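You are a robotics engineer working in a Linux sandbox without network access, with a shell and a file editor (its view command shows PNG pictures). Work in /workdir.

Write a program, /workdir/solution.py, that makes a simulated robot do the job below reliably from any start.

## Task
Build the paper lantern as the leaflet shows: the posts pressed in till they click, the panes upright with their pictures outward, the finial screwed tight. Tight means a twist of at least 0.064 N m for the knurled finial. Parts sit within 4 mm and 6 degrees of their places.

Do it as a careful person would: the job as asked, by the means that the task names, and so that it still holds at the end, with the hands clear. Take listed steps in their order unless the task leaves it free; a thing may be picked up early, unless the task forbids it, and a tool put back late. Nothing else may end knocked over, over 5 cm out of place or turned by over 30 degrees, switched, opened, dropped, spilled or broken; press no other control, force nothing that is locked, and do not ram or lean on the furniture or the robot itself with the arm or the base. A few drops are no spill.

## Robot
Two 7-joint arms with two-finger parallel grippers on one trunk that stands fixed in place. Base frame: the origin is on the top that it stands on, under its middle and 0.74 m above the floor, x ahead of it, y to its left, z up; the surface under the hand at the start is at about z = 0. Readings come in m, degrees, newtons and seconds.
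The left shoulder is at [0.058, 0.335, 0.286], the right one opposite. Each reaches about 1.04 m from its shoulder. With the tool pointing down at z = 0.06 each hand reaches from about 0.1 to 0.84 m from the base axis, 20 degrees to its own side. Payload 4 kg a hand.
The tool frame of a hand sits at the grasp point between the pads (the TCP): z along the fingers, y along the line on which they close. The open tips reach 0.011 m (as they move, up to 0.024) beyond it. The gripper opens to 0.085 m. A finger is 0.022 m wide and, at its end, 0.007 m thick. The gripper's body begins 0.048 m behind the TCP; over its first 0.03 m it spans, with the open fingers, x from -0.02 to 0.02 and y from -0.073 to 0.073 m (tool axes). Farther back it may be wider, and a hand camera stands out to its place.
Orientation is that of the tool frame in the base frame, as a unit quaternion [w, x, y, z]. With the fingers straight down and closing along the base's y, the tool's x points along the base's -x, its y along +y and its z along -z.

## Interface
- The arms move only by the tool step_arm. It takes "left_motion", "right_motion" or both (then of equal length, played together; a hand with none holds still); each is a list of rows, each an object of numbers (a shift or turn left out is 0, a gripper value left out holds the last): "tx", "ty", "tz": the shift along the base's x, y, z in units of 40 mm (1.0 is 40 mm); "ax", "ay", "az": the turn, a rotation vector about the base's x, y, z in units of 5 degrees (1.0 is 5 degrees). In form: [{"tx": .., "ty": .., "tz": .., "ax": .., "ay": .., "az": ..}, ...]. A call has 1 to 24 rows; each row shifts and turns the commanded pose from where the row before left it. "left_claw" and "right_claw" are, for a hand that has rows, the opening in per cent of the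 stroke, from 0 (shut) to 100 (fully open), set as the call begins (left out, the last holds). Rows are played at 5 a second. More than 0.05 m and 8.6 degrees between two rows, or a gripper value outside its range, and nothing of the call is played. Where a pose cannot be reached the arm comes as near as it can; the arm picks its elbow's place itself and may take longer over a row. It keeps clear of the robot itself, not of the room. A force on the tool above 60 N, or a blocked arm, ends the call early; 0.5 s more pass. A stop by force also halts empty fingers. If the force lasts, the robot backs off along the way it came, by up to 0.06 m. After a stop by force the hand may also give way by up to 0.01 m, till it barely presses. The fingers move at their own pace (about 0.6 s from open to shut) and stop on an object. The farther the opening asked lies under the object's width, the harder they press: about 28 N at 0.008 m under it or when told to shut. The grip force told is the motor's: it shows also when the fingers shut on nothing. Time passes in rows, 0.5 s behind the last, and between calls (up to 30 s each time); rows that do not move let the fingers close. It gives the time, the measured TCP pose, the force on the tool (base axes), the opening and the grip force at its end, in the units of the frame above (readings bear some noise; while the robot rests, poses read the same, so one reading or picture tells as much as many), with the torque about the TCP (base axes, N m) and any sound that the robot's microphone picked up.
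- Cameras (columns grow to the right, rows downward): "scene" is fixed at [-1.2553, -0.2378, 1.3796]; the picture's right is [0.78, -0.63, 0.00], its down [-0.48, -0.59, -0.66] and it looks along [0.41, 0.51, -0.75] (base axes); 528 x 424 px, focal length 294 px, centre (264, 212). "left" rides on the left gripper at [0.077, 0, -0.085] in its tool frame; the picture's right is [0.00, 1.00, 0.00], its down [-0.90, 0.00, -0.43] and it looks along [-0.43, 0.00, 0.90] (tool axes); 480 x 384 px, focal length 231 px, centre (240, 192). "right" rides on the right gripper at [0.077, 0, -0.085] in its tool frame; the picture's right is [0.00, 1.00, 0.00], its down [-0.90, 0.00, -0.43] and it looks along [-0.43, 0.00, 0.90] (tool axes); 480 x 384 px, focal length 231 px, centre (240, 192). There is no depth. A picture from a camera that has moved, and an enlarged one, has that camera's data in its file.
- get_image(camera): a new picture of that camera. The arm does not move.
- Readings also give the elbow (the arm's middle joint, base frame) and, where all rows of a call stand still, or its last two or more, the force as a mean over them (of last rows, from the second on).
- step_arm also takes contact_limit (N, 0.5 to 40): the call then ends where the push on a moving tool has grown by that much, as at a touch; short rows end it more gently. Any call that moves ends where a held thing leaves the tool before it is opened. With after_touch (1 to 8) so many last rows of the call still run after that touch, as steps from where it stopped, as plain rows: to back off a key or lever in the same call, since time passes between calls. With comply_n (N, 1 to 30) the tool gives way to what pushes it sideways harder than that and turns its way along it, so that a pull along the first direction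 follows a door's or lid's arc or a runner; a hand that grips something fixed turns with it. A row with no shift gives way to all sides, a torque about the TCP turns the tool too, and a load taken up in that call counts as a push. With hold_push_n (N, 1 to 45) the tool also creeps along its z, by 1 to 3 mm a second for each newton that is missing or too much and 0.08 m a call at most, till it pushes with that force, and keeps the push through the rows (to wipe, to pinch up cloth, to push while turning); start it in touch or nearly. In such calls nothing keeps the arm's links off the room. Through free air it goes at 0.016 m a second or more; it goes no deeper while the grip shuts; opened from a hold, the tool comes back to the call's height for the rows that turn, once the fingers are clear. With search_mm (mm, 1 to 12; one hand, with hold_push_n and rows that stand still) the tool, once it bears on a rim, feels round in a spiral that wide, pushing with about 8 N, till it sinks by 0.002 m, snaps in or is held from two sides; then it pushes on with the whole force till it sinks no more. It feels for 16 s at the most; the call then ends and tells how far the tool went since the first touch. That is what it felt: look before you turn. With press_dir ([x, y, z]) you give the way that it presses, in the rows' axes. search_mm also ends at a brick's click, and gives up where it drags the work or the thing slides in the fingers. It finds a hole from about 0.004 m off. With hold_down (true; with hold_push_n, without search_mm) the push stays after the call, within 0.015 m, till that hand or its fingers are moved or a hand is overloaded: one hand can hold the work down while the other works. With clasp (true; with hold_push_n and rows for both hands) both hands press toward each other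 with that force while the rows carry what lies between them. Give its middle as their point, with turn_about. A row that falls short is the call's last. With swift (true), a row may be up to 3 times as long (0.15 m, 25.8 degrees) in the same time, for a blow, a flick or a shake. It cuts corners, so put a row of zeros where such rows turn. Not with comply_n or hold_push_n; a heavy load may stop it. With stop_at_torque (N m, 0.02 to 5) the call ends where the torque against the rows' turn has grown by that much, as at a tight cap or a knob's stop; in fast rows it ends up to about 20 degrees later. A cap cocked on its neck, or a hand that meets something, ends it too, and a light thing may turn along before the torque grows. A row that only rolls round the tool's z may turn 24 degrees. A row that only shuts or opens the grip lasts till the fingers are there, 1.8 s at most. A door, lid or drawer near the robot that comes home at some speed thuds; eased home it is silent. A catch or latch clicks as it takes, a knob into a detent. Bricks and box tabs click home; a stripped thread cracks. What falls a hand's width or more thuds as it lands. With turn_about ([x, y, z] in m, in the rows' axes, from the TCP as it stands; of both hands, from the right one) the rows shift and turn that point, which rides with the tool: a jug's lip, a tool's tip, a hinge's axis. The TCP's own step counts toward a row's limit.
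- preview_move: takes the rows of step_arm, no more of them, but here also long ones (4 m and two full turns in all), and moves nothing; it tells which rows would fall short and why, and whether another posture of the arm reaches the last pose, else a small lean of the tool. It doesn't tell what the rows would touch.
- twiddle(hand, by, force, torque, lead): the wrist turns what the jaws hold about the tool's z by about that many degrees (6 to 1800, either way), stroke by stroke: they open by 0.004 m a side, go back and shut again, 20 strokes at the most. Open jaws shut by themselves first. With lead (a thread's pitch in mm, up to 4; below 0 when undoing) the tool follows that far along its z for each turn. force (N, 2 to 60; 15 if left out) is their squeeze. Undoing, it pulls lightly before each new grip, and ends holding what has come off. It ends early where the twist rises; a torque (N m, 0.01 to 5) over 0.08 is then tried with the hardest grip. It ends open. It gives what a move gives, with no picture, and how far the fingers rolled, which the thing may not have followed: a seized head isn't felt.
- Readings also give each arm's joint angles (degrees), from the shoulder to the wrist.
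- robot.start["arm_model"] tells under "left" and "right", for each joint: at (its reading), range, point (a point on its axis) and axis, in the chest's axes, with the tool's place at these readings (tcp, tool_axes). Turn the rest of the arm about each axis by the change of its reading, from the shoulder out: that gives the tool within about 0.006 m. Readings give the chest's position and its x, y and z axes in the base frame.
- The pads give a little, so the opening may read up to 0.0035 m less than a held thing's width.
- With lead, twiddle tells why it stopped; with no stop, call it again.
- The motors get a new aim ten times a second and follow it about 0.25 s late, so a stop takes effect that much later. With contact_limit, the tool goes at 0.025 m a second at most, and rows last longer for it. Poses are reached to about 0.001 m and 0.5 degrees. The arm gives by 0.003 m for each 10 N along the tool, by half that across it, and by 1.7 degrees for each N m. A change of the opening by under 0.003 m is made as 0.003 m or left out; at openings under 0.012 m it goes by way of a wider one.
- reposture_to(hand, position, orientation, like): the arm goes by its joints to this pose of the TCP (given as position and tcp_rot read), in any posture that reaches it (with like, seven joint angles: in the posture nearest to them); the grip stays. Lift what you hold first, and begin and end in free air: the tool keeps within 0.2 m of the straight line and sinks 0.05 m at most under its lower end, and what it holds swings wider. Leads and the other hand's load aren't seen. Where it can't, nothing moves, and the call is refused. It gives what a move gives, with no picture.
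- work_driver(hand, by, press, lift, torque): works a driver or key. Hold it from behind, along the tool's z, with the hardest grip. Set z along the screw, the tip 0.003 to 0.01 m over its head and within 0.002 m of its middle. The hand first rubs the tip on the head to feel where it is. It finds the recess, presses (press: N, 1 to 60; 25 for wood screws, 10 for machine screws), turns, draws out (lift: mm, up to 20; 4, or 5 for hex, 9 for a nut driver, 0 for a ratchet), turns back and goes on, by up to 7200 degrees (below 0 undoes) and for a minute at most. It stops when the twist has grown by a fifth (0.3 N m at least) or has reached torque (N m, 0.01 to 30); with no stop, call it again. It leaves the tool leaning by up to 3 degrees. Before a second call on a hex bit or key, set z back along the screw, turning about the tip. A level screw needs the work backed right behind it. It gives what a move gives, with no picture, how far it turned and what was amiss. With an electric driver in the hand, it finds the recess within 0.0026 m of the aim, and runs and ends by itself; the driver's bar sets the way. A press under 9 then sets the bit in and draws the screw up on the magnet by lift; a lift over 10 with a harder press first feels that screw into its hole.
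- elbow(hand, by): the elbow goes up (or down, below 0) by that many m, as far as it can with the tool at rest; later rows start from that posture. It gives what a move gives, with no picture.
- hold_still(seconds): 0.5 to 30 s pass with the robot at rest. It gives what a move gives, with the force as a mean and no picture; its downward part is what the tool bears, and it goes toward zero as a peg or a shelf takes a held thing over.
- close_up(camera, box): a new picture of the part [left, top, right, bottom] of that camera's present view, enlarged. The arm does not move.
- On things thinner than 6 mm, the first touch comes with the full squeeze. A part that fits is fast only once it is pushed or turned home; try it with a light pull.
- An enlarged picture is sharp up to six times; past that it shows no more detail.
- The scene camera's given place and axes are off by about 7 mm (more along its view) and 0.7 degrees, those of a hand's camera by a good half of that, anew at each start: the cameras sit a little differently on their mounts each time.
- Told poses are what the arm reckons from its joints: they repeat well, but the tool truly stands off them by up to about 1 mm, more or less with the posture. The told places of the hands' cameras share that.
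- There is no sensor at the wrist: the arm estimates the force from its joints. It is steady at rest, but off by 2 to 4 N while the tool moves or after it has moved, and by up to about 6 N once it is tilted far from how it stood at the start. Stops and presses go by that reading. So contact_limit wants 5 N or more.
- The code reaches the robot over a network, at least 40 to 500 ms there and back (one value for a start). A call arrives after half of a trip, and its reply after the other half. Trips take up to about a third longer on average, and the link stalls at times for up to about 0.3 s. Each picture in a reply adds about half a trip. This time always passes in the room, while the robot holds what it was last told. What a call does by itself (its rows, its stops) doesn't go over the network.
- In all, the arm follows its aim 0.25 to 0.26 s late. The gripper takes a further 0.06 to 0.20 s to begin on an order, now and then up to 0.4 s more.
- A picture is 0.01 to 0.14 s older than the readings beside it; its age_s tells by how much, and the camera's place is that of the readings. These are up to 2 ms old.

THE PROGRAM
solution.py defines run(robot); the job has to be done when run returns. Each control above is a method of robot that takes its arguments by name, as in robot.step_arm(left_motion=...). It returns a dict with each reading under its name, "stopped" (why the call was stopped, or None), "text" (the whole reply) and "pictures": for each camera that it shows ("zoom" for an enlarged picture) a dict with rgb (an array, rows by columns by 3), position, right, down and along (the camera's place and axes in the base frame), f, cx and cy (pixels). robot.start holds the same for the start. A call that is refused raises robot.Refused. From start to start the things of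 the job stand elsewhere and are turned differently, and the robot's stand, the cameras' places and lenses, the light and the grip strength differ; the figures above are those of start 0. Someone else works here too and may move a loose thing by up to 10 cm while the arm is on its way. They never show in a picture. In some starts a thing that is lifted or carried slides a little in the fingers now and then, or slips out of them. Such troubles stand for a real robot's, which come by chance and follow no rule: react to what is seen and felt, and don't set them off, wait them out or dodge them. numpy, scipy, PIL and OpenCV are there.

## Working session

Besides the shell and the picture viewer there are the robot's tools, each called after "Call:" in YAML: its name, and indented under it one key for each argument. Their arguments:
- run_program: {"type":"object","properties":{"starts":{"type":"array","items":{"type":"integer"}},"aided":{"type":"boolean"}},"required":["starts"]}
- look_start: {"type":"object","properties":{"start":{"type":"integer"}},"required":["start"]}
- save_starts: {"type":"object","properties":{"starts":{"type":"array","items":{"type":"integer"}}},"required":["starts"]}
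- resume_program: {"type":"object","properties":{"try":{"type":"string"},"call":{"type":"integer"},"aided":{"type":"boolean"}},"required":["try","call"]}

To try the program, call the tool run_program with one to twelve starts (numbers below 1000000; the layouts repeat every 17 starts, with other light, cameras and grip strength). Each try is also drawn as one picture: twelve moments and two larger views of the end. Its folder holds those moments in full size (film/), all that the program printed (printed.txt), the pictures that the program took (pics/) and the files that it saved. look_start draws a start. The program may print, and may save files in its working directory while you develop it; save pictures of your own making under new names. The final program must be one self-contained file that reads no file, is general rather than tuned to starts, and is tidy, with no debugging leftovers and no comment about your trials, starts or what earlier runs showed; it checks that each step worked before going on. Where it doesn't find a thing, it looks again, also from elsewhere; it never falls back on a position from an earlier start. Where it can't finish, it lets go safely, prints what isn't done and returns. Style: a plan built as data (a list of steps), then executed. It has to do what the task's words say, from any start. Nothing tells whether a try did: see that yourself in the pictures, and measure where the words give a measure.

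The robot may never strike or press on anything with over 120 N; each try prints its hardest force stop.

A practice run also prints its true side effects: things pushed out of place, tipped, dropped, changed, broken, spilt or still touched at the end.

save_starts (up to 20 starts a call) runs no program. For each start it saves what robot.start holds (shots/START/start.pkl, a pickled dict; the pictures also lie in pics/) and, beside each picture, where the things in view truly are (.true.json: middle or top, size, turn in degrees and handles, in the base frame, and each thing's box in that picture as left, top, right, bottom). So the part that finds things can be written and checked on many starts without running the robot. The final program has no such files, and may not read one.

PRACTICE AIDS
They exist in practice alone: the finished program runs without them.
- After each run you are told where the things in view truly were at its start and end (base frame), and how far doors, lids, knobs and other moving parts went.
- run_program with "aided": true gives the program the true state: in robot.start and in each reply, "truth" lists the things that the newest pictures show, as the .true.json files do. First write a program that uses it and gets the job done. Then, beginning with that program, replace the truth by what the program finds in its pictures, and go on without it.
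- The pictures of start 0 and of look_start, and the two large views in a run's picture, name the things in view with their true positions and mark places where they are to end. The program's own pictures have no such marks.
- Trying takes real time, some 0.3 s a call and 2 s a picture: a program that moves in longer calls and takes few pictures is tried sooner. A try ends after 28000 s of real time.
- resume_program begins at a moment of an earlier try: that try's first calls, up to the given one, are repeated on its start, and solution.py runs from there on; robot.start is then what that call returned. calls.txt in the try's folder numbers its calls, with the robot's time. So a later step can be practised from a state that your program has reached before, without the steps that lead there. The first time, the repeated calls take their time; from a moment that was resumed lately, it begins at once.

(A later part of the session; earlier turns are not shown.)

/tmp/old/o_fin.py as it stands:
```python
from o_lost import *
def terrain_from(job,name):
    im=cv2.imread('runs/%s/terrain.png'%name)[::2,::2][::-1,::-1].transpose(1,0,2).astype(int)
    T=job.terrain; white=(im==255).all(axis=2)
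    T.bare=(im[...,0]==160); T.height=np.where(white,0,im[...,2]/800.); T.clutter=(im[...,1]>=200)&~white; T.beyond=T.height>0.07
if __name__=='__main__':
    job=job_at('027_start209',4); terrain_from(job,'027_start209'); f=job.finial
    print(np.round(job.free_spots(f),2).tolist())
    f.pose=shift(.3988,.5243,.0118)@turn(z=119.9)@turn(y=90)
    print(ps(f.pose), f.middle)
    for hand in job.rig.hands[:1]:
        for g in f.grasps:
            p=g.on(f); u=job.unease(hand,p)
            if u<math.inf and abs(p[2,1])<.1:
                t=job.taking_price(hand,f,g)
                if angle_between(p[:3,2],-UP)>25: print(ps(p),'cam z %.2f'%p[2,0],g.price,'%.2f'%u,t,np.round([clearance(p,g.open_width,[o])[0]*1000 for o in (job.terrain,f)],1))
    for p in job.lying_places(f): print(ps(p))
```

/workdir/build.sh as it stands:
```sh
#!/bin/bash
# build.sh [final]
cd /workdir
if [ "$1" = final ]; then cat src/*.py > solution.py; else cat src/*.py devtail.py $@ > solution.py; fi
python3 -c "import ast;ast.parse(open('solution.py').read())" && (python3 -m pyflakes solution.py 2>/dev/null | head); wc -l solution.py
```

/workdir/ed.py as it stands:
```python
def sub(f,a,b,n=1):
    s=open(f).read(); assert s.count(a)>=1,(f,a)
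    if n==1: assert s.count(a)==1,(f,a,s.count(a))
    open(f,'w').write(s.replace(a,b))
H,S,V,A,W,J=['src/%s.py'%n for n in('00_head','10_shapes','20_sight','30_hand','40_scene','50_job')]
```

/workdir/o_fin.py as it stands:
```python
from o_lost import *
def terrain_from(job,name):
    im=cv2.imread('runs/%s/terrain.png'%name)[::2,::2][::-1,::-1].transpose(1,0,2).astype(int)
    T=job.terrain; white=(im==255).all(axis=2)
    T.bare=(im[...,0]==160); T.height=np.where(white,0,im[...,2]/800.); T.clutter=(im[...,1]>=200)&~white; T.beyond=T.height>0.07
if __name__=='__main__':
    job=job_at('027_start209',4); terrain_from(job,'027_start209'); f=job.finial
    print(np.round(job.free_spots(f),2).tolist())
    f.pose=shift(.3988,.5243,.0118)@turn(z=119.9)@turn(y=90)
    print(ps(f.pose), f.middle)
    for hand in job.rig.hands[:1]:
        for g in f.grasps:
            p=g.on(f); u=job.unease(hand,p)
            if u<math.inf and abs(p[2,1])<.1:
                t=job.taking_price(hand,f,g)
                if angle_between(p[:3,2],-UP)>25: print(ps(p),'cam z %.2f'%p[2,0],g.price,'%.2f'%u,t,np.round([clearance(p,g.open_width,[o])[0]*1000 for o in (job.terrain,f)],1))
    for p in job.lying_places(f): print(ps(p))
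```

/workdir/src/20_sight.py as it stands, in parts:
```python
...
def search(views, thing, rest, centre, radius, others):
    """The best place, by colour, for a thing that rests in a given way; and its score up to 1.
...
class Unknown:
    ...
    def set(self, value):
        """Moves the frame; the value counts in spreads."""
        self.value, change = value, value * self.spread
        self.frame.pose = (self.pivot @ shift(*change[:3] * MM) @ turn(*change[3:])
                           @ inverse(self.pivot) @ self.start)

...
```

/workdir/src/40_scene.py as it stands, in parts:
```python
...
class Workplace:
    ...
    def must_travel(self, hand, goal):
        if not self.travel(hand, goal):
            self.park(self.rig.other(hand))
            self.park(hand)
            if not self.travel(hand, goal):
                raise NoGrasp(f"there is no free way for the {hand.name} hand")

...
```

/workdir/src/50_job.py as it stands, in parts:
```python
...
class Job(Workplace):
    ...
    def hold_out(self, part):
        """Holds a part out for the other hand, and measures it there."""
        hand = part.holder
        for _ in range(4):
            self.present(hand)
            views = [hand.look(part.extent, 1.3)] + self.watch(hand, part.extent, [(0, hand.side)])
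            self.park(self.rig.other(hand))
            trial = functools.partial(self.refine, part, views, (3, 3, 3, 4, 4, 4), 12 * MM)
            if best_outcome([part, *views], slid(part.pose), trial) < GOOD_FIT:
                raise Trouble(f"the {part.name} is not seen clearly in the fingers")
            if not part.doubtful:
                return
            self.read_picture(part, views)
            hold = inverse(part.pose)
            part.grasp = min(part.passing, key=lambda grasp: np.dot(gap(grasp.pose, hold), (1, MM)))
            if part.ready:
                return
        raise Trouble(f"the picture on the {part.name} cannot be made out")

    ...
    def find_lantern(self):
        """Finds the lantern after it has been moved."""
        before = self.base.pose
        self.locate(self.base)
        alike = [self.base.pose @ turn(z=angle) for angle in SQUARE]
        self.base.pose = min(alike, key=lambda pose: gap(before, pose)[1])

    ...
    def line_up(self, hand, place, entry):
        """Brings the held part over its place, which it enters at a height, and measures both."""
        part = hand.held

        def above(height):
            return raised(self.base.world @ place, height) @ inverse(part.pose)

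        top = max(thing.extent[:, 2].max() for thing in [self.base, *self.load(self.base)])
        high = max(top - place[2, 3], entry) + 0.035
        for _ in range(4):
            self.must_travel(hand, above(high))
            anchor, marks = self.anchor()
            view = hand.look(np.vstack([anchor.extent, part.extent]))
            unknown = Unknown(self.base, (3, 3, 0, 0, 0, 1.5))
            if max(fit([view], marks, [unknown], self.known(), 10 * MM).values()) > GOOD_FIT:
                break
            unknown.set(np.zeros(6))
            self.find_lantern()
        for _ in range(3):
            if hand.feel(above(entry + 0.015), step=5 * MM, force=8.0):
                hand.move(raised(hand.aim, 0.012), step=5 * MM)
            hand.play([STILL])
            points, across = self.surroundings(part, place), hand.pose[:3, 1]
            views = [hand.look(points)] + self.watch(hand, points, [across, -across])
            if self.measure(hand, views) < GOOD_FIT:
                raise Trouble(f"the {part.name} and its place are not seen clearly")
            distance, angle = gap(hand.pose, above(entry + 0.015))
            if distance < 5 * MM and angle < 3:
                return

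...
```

```bash
cd /workdir && cat > e_78.py <<'E'
from ed import *
sub(J,'''        for _ in range(4):
            self.must_travel(hand, above(high))
            anchor, marks = self.anchor()
''','''        self.must_travel(hand, above(high))
        for _ in range(2):
            anchor, marks = self.anchor()
''')
sub(J,'''            unknown.set(np.zeros(6))
            self.find_lantern()
        for _ in range(3):
''','''            unknown.set(np.zeros(6))
            self.find_lantern()
            self.must_travel(hand, above(high))
        for _ in range(3):
''')
E
python3 e_78.py; sed -n 520,546p runs/074_start364/log.txt | cut -c1-230; python3 mk_res2.py 074_start364 14 "star pane" .3 -.5 1 && ./build.sh my/x_resume.py
```

```text
   grasp star pane right pick (265.8 310.2 105.3|y123.2 t173.3) strain 0.28 place (255.0 -0.9 127.7|y90.0 t179.7) strain 0.00 cpu1.0
      #549 t813.8 step l n9  P[370.1, 569.7, 420.8] F[0.0, -0.4, -1.1] w85.0/0 J-36,10,0,74,2,94,-53 
      #551 t817.4 step r n13 {'right_claw': 28.7} P[325.1, -219.3, 321.4] F[1.6, 0.2, 0.3] w25.0/0 J-1,-2,-26,106,2,76,-30 
      #552 t820.6 step r n13 {'right_claw': 28.7} P[281.0, 130.5, 223.3] F[0.2, -0.5, 0.6] w25.0/0 J40,39,-50,81,35,75,-12 
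      #553 t822.7 step r n7 {'right_claw': 28.7} P[258.7, 304.9, 174.7] F[1.4, 0.6, 1.8] w25.0/0 J58,60,-52,49,48,83,28 
   fit091 t823 star pane 0.95 (275.7 316.5 6.0|y33.5 t6.6) | star [0.1,-0.2,0,0,0.1,0.3] cpu0.0
      #556 t824.4 step r n3  P[261.8, 306.7, 150.5] F[0.6, 0.3, 1.5] w25.0/0 J58,61,-51,50,49,80,28 
      #557 t827.0 step r n10 {'contact_limit': 9.0} P[266.5, 309.5, 105.2] F[-0.2, 0.3, 1.4] w25.0/0 J57,64,-49,52,50,75,27 
   home_in [-0.4  0.6  0.1] -> [-0.4  0.6  0.1] ang 0.15
   fit092 t827 star pane 0.95 (275.8 316.6 6.0|y33.7 t6.7) | star [0.1,0,0,0,-0.1,0.2] cpu0.0
      #559 t829.1 step r n4 {'right_claw': 0.0} P[266.3, 310.1, 105.7] F[1.0, 0.6, 2.1] w2.3/32 J57,64,-49,52,50,75,27 
      #561 t831.1 step r n6  P[275.6, 316.8, 136.3] F[0.4, 1.0, 1.2] w2.3/32 J60,68,-50,35,46,88,37 
      #562 preview: right : row 1 (row 1: joint 4 at its end; short by 0.007 m and 0.0 degrees; another posture of the arm reaches
      #563 preview: right : row 1 (row 1: joint 4 at its end; short by 0.067 m and 0.0 degrees; another posture of the arm reaches
      #564 preview: right : row 1 (row 1: joint 4 at its end; short by 0.007 m and 0.0 degrees; another posture of the arm reaches
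      #565 preview: right : row 1, 2 (row 1: joint 4 at its end; short by 0.067 m and 0.0 degrees; another posture of the arm reac
      #566 preview: right : row 2 (row 2: joint 4 at its end; short by 0.039 m and 8.0 degrees; another posture of the arm reaches
      #567 preview: right : row 2 (row 2: joint 4 at its end; short by 0.051 m and 10.0 degrees; another posture of the arm reache
      #569 t835.4 step r n9  P[293.8, 138.3, 256.8] F[0.0, 0.7, 0.2] w2.3/32 J36,41,-54,72,32,82,-6 
      #570 t838.6 step r n13  P[331.6, -215.6, 338.7] F[-0.5, 1.4, 0.3] w2.3/32 J-14,-2,-35,102,-1,78,-26 
      #571 t841.9 step r n13  P[369.4, -570.3, 420.4] F[0.9, 0.5, 1.0] w2.3/32 J-43,10,-8,74,3,94,-55 
      #573 t843.8 step r n11  P[345.0, -451.1, 388.5] F[0.9, -0.3, 1.2] w0.0/31 J-38,-1,-15,93,1,87,-30 heard: thud | stopped in row 6 (right hand): the held thing left the tool; the commanded pose is now the measured one
   TROUBLE t844 the star pane has left the fingers
      #575 t845.8 step r n6  P[369.9, -570.4, 419.7] F[0.4, 1.2, 1.4] w0.0/31 J-42,10,-6,75,3,94,-55 
      #577 t848.7 step l n9 {'left_claw': 100.0} P[291.1, 351.1, 207.3] F[1.5, 2.3, 0.9] w85.0/0 J-27,2,-8,127,-12,58,-54 
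      #580 t851.8 step l n9 {'left_claw': 100.0} P[347.5, 256.0, 207.8] F[-0.3, 1.9, 0.2] w85.0/0 J-12,16,-26,111,2,65,-28 
      #581 t853.4 step l n5 {'left_claw': 100.0} P[375.7, 208.1, 208.1] F[-0.5, -0.2, 0.9] w85.0/0 J-3,23,-32,103,11,70,-13 
2938 solution.py
```

Call:
resume_program:
  try: "074_start364"
  call: 573
  aided: true

```text
start 364: the program ran to its end; ended at 1086 s after 173 calls; force stops 0; side effects: none; picture: runs/076_start364/film.png
truly, at the start (base frame, m): battery tea light middle [0.38, -0.123, 0.019], turned 150.0 degrees; star pane middle [0.278, 0.317, 0.058], turned -58.0 degrees; tree pane middle [0.276, 0.179, 0.058], turned -58.0 degrees; moon pane middle [0.215, 0.278, 0.058], turned -58.0 degrees; house pane middle [0.344, 0.221, 0.058], turned -58.0 degrees; lantern roof middle [0.424, -0.25, 0.029], turned -83.0 degrees; grooved post middle [0.253, -0.238, 0.069], turned -107.0 degrees; grooved post middle [0.31, -0.256, 0.069], turned -107.0 degrees; grooved post middle [0.235, -0.295, 0.069], turned -107.0 degrees; grooved post middle [0.292, -0.313, 0.069], turned -107.0 degrees; leaflet middle [0.604, -0.02, 0.133], turned -90.0 degrees; folded pink t-shirt middle [0.539, 0.335, 0.031], turned 91.0 degrees; pane rack middle [0.277, 0.248, 0.011], turned -58.0 degrees; lantern base middle [0.3, 0.0, 0.013], turned -90.0 degrees; post rack middle [0.272, -0.275, 0.011], turned -107.0 degrees; folded pink t-shirt middle [0.54, 0.344, 0.01], turned 89.0 degrees
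truly, at the end (base frame, m): battery tea light middle [0.301, 0.0, 0.039], turned -179.0 degrees; star pane middle [0.255, 0.0, 0.078], turned -90.0 degrees; tree pane middle [0.3, -0.045, 0.078], turned 0.0 degrees; moon pane middle [0.3, 0.046, 0.078], turned -180.0 degrees; house pane middle [0.345, 0.001, 0.078], turned 90.0 degrees; lantern roof middle [0.424, -0.25, 0.029], turned -83.0 degrees; grooved post middle [0.255, -0.045, 0.073], turned -90.0 degrees; grooved post middle [0.345, 0.045, 0.073], turned -90.0 degrees; grooved post middle [0.255, 0.045, 0.073], turned 0.0 degrees; grooved post middle [0.345, -0.045, 0.073], turned -90.0 degrees; knurled finial middle [0.199, 0.019, 0.016], turned 33.0 degrees; lantern base middle [0.3, 0.0, 0.013], turned -90.0 degrees; pane rack middle [0.273, 0.247, 0.011], turned -57.0 degrees; post rack middle [0.272, -0.275, 0.011], turned -108.0 degrees; leaflet middle [0.604, -0.02, 0.133], turned -90.0 degrees
sliding in the star pane: the star pane has left the fingers
```

```bash
cd /workdir && grep -v "^      #" runs/076_start364/log.txt | cut -c1-190 | grep -v "   fit\|home_in" | head -50; grep -n -B8 "has left the fingers" runs/076_start364/log.txt | cut -c1-220
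```

```text
STEP sliding in the star pane t844 call 0
   track003 t866 star pane 0.95 (349.1 -567.3 1.9|y-21.9 t88.8) [ 374. -613.    3.] r0.22 views 2 call 21 cpu1.4 true [([0.374, -0.612, 0.003], 89)]
   track004 t876 star pane 0.97 (348.4 -567.1 1.4|y-76.4 t88.9) [ 373. -613.    2.] r0.11 views 3 call 30 cpu2.6 true [([0.374, -0.612, 0.003], 89)]
  > read_picture star pane t876
   snow doubtful False (348.4 -567.1 1.4|y-76.4 t88.9)
   TROUBLE t876 no hand can take the star pane where it is
  > regroove star pane t876
   TROUBLE t876 no hand can take the star pane where it is
  > hand_round star pane t876
   TROUBLE t876 no hand can take the star pane where it is
  > drag_clear star pane t876
   track005 t905 star pane 0.97 (369.9 -483.0 1.9|y9.4 t89.7) [ 394. -529.    2.] r0.22 views 2 call 47 cpu1.6 true [([0.396, -0.528, 0.001], 90)]
   track006 t919 star pane 0.98 (370.8 -482.5 1.4|y30.7 t90.0) [ 395. -529.    1.] r0.11 views 3 call 58 cpu2.5 true [([0.396, -0.528, 0.001], 90)]
  > read_picture star pane t919
   snow doubtful False (370.8 -482.5 1.4|y30.7 t90.0)
   TROUBLE t919 no hand can take the star pane where it is
  > regroove star pane t919
   TROUBLE t919 no hand can take the star pane where it is
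  > hand_round star pane t919
   grasp star pane right pick (395.1 -528.8 14.1|y-62.3 t179.7) strain 0.52 place (395.1 -528.8 114.1|y-62.3 t179.7) strain 0.00 cpu0.1
  > present right t940
   TROUBLE t947 the star pane has left the fingers
   track011 t978 star pane 0.97 (402.4 -169.8 13.9|y-82.5 t95.3) [ 431. -126.    9.] r0.22 views 2 call 99 cpu1.4 true [([0.431, -0.126, 0.008], 95)]
   track012 t995 star pane 0.92 (403.7 -170.8 12.3|y-79.7 t94.5) [ 432. -127.    8.] r0.11 views 3 call 111 cpu2.3 true [([0.431, -0.126, 0.008], 95)]
  > read_picture star pane t995
   snow doubtful False (403.7 -170.8 12.3|y-79.7 t94.5)
   TROUBLE t995 no hand can take the star pane where it is
  > regroove star pane t995
   TROUBLE t995 no hand can take the star pane where it is
  > hand_round star pane t995
   grasp star pane right pick (431.6 -125.6 20.8|y57.3 t173.9) strain 0.08 place (431.6 -125.6 120.8|y57.3 t173.9) strain 0.00 cpu0.1
  > present right t1016
   grasp star pane left pick (419.3 31.7 318.2|y-0.1 t134.6) strain 0.00 place (255.0 -0.9 127.7|y-90.0 t179.7) strain 0.00 cpu0.3
   meas021 t1066 star pane 0.90 (254.1 -1.8 151.2|y0.2 t0.6) 0.00/0.95/0.95/0.95/0.64/0.60 inhand [0.7, 0.1, -1.7] [-0.2, -0.4, -0.1] base (300.1 -1.9 2.2|y-0.2 t0.2) views 2
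  > read_picture star pane t1085
   snow doubtful False (254.3 -0.1 25.5|y-0.3 t0.4)
END t1085
59-   fit008 t935 star pane 0.94 (369.7 -482.2 1.8|y-16.5 t89.6) | star [-0.3,0.5,0.7,0.3,0.1,0] cpu0.0
60-      #69 t936.5 step r n3 {'contact_limit': 5.0} P[393.8, -529.2, 11.0] F[-0.2, 0.0, 2.3] w85.0/0 J-34,39,-4,118,6,22,-38 stopped in row 3 (right hand): the force on the tool changed by as much as was asked; the comm
61-      #70 t938.2 step r n4 {'right_claw': 88.2} P[394.3, -530.0, 13.8] F[-0.4, -1.3, 7.5] w78.8/18 J-33,39,-3,118,6,22,-38 
62-      #72 t940.0 step r n5  P[393.8, -529.1, 41.1] F[1.3, 0.2, 0.7] w78.8/17 J-34,35,-4,118,6,26,-37 
63-  > present right t940
64-      #74 t943.1 step r n9  P[430.9, -435.9, 231.7] F[1.0, 0.0, 1.1] w78.8/17 J-25,11,-13,110,7,52,-29 
65-      #75 t945.7 step r n9  P[504.8, -251.8, 230.4] F[0.7, -0.4, 3.1] w78.8/17 J-19,13,-31,115,9,31,-4 
66-      #76 t947.4 step r n9  P[475.0, -166.3, 251.7] F[0.0, -0.4, 0.8] w73.7/0 J-34,12,-52,118,-8,27,32 heard: thud | stopped in row 5 (right hand): the held thing left the tool; the commanded pose is now the measured 
67:   TROUBLE t947 the star pane has left the fingers
```

```bash
cd /workdir && python3 - <<'E'
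import glob,re
for f in sorted(glob.glob('runs/*/log.txt')):
    L=open(f).read().split('\n')
    for i,l in enumerate(L):
        if re.search(r"claw': 88\.\d",l) and 'n4' in l:
            out='?'
            for m in L[i+1:i+40]:
                if 'left the fingers' in m or 'missed' in m: out='LOST '+m[10:60]; break
                if m.startswith('   fit') : out='ok'; break
            P=re.search(r'P\[(.*?)\] F\[(.*?)\] (w\S+)',l)
            print(f[5:-8],P.group(1),'|',P.group(2),P.group(3),out)
E
```

```text
024_start162 303.3, 86.8, 27.8 | -1.0, 1.7, 7.6 w78.9/18 ok
025_start174 332.0, 173.9, 22.3 | -0.2, -0.7, 1.5 w78.9/21 ok
025_start179 82.6, 144.8, 21.6 | 0.1, 0.7, 0.0 w78.9/17 ok
025_start184 314.9, 132.1, 13.8 | -0.5, -0.7, 6.2 w78.7/18 ok
025_start184 425.3, 138.0, 15.6 | -0.4, -1.1, 2.2 w75.9/1 LOST  t1241 the fingers missed the star pane
025_start184 383.8, 168.0, 13.7 | 1.3, -2.0, 3.5 w78.7/17 ok
027_start209 345.5, 228.7, 13.6 | 0.6, -0.4, 3.7 w78.8/18 ok
027_start210 137.5, 174.3, 23.3 | 0.2, -2.4, 4.2 w78.8/17 ok
027_start211 369.0, 126.5, 13.4 | 0.6, -1.2, 8.0 w79.2/18 ok
027_start214 207.2, 286.1, 36.2 | -0.3, -1.2, 5.1 w79.2/18 ok
027_start214 418.6, 171.8, 13.6 | 0.9, 0.1, 8.3 w78.9/18 LOST  t756 the star pane has left the fingers
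027_start214 426.1, 172.3, 13.7 | 0.4, 0.9, 8.1 w78.9/18 ok
033_start246 418.0, 119.4, 25.3 | -0.7, -0.5, 0.7 w78.9/18 ok
033_start254 252.3, 135.5, 57.0 | -0.5, -0.2, 1.7 w78.8/18 ok
033_start257 295.5, 92.2, 29.0 | -0.1, 1.8, 4.9 w79.2/20 ok
074_start357 562.4, 401.9, 14.9 | -0.4, 1.5, 4.7 w76.4/3 LOST  t873 the star pane has left the fingers
074_start357 563.0, 397.0, 15.3 | -0.5, 0.9, 2.5 w76.0/2 LOST  t1163 the fingers missed the star pane
074_start357 564.8, 395.0, 13.4 | 0.5, 0.0, 7.4 w79.2/17 ok
074_start359 140.2, 208.6, 13.7 | 0.7, -1.3, 9.0 w78.9/20 ok
074_start360 407.5, 211.0, 41.9 | -0.4, 1.1, -0.7 w78.8/17 ok
074_start361 316.7, 186.3, 21.6 | -0.6, -1.4, -0.7 w78.8/18 ok
074_start361 343.2, 498.4, 13.5 | -0.3, 1.4, 6.5 w78.8/18 LOST  t1229 the star pane has left the fingers
074_start364 293.2, 182.8, 72.1 | 1.6, 1.5, 1.4 w78.8/18 ok
076_start364 394.3, -530.0, 13.8 | -0.4, -1.3, 7.5 w78.8/18 LOST  t947 the star pane has left the fingers
076_start364 430.3, -126.9, 17.1 | 1.2, 1.6, 6.0 w78.8/18 ok
```

```bash
cd /workdir && grep -n -B16 -A4 "sticks in the grooves" runs/074_start365/log.txt | cut -c1-230; grep -c "sticks" runs/07[0-4]*/printed.txt runs/06[0-9]*/printed.txt | grep -v ":0"
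```

```text
447-      #452 t734.4 step l n9 {'left_claw': 100.0} P[343.3, 256.4, 374.7] F[-0.5, 0.6, -1.8] w85.1/0 J-15,2,-1,100,-27,92,-63 
448-   meas080 t734 tree pane 0.89 (298.0 54.8 149.2|y90.1 t0.9) 0.00/0.96/0.97/0.97/0.63/0.59 inhand [2.2, -1.4, 0.3] [0.9, 0.4, 0.1] base (299.3 100.4 1.5|y0.1 t0.1) views 2
449-      #454 t737.6 step r n4  P[296.1, 55.7, 241.2] F[0.4, 0.6, -0.8] w2.3/28 J21,37,-56,85,22,76,103 
450-      #455 t738.7 step r n2  P[296.1, 55.7, 241.0] F[0.4, 0.6, -0.8] w2.3/28 J21,37,-56,85,22,76,103 
451-      #456 t739.8 step r n2  P[296.6, 54.9, 241.4] F[0.4, 0.3, -0.8] w2.3/28 J21,37,-56,85,22,76,103 
452-   home_in [ 0.4 -0.4 -0.2] -> [ 0.1  0.4 -0.4] ang 0.24
453-      #457 t743.3 step r n21 {'contact_limit': 7.0} P[295.5, 55.5, 226.4] F[1.8, -0.5, -0.7] w2.3/29 J21,37,-55,87,23,73,102 stopped in row 14 (right hand): the force on the tool changed by as much as was asked; the commanded 
454-      #458 t744.8 step r n4  P[298.4, 55.4, 241.6] F[-0.6, -0.2, -2.8] w2.3/28 J21,37,-56,85,22,76,103 
455-      #459 t745.9 step r n2  P[298.0, 55.6, 240.8] F[1.4, -1.0, -1.3] w2.3/28 J21,37,-56,85,22,76,103 
456-   home_in [-0.5 -0.  -0.6] -> [-0.1 -0.2  0.2] ang 0.35
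457-      #460 t749.3 step r n21 {'contact_limit': 7.0} P[295.6, 55.5, 226.5] F[3.5, 0.6, 2.5] w2.3/28 J21,37,-55,87,23,73,102 stopped in row 13 (right hand): the force on the tool changed by as much as was asked; the commanded po
458-      #461 t750.8 step r n4  P[291.9, 55.9, 239.6] F[0.7, -0.8, -2.3] w2.3/28 J21,37,-56,85,21,75,103 
459-      #462 t751.9 step r n2  P[294.3, 55.0, 240.3] F[-0.1, 0.1, -1.5] w2.3/28 J21,37,-56,85,21,76,103 
460-      #463 t753.1 step r n2  P[295.3, 55.6, 241.3] F[0.4, -0.3, -2.4] w2.3/28 J21,37,-56,85,21,76,103 
461-   home_in [ 3.2 -0.6  1.5] -> [-0.2 -0.3 -0.2] ang 0.47
462-      #464 t756.6 step r n21 {'contact_limit': 7.0} P[294.0, 55.2, 227.0] F[0.2, -0.1, 0.0] w2.3/28 J21,37,-55,87,22,73,102 stopped in row 14 (right hand): the force on the tool changed by as much as was asked; the commanded p
463:   TROUBLE t757 the tree pane sticks in the grooves
464-      #466 t758.3 step r n4  P[294.0, 55.0, 263.9] F[-0.7, -0.4, -2.9] w2.3/28 J21,35,-56,83,20,78,103 
465-      #468 t759.7 step r n2  P[304.2, 55.2, 269.7] F[-0.2, -0.3, -1.8] w2.3/28 J19,39,-57,77,18,84,107 
466-   fit081 t760 base 0.84 (298.4 99.3 1.5|y-0.7 t0.1) post 0.74  post 0.63  post 0.89  post 0.80  | base[-0.9,-1.0,0,0,0,-0.8] cpu0.1
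467-      #470 t761.9 step r n5 {'contact_limit': 8.0} P[302.6, 54.1, 248.7] F[0.2, 0.3, 0.5] w2.3/28 J19,40,-56,80,18,80,106 
runs/074_start365/printed.txt:1
runs/069_start1060/printed.txt:3
```

```bash
cd /workdir && sed -n 468,484p runs/074_start365/log.txt | cut -c1-230; python3 - <<'E'
import glob,re,collections
# how often does the first dip of a pane get stopped early?
for pat in('runs/06[0-8]_*','runs/074_*'):
    n=e=0
    for d in glob.glob(pat):
        try: L=open(d+'/log.txt').read().split('\n')
        except: continue
        for l in L:
            if "'contact_limit': 7.0" in l:
                n+=1; e+='stopped in row' in l
    print(pat,n,e)
E
```

```text
      #471 t762.9 step r n1  P[302.6, 54.4, 249.2] F[0.2, 0.3, 0.5] w2.3/28 J19,40,-56,80,18,80,106 
   meas082 t763 tree pane 0.89 (299.5 54.0 149.9|y89.5 t0.7) 0.00/0.96/0.96/0.97/0.62/0.59 inhand [1.0, -2.0, -0.2] [0.9, -0.5, 0.0] base (298.5 99.4 1.8|y-0.7 t0.2) views 2
      #474 t766.5 step r n4  P[295.2, 55.0, 241.1] F[0.9, 0.0, -0.7] w2.3/28 J21,37,-55,85,21,76,103 
   home_in [ 0.4  0.1 -0. ] -> [ 0.4  0.1 -0. ] ang 0.18
      #475 t771.4 step r n21 {'contact_limit': 7.0} P[302.1, 54.6, 209.9] F[-0.5, -0.3, 0.3] w2.3/28 J19,43,-55,84,20,76,106 
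      #476 t775.5 step r n17 {'contact_limit': 8.0} P[302.2, 54.4, 125.4] F[1.6, -1.5, 4.0] w2.3/28 J20,49,-51,90,24,64,104 
      #477 t777.3 step r n4 {'right_claw': 19.3} P[302.0, 55.3, 124.4] F[1.4, -1.2, -0.3] w16.1/0 J20,49,-51,90,24,64,104 
      #478 t779.2 step r n6  P[302.3, 54.7, 189.2] F[0.4, -1.0, -2.7] w16.1/0 J19,44,-54,86,21,72,106 
   fit083 t779 tree pane 0.94 (298.5 53.8 26.3|y89.3 t0.6) base 0.88  post 0.77  post 0.91  post 0.86  post 0.83  | base[0.5,-0.2,-0.4,0.1,0,0.1] View[2.4,0.8,-0.2,-0.1,-0.1,0] tree [0,-0.4,-1.0,-0.5,0.2,-0.1] cpu0.3
  > read_picture tree pane t779
   snow doubtful False (298.5 53.8 26.3|y89.3 t0.6)
STEP sliding in the star pane t779 call 480
   grasp star pane left pick (350.6 394.5 106.0|y-107.2 t177.1) strain 0.32 place (254.3 99.5 127.5|y-90.6 t179.8) strain 0.00 cpu0.5
      #482 t784.1 step r n11  P[321.3, -123.2, 255.4] F[0.3, 1.3, -0.9] w16.1/0 J-14,7,-47,113,-6,58,74 
      #483 t787.0 step r n11  P[340.4, -301.2, 321.3] F[0.2, 1.2, -1.3] w16.1/0 J-37,-10,-32,112,-10,70,33 
      #484 t790.0 step r n11  P[360.0, -480.7, 387.0] F[0.8, 1.1, -0.6] w16.1/0 J-50,1,-25,91,2,84,-27 
      #485 t791.9 step r n6  P[370.0, -569.4, 419.8] F[0.2, 1.4, -1.0] w16.1/0 J-50,11,-18,74,5,94,-57 
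runs/06[0-8]_* 4 0
runs/074_* 41 3
```

```bash
cd /workdir && cat > my/x_cfg.py <<'E'

_SEED=11; _DROPS={'pane':1,'tea light':.25,'roof':.7,'finial':.25}
E
./build.sh my/x_drop.py my/x_cfg.py; awk 'length>100' src/*.py
```

```text
2941 solution.py
```

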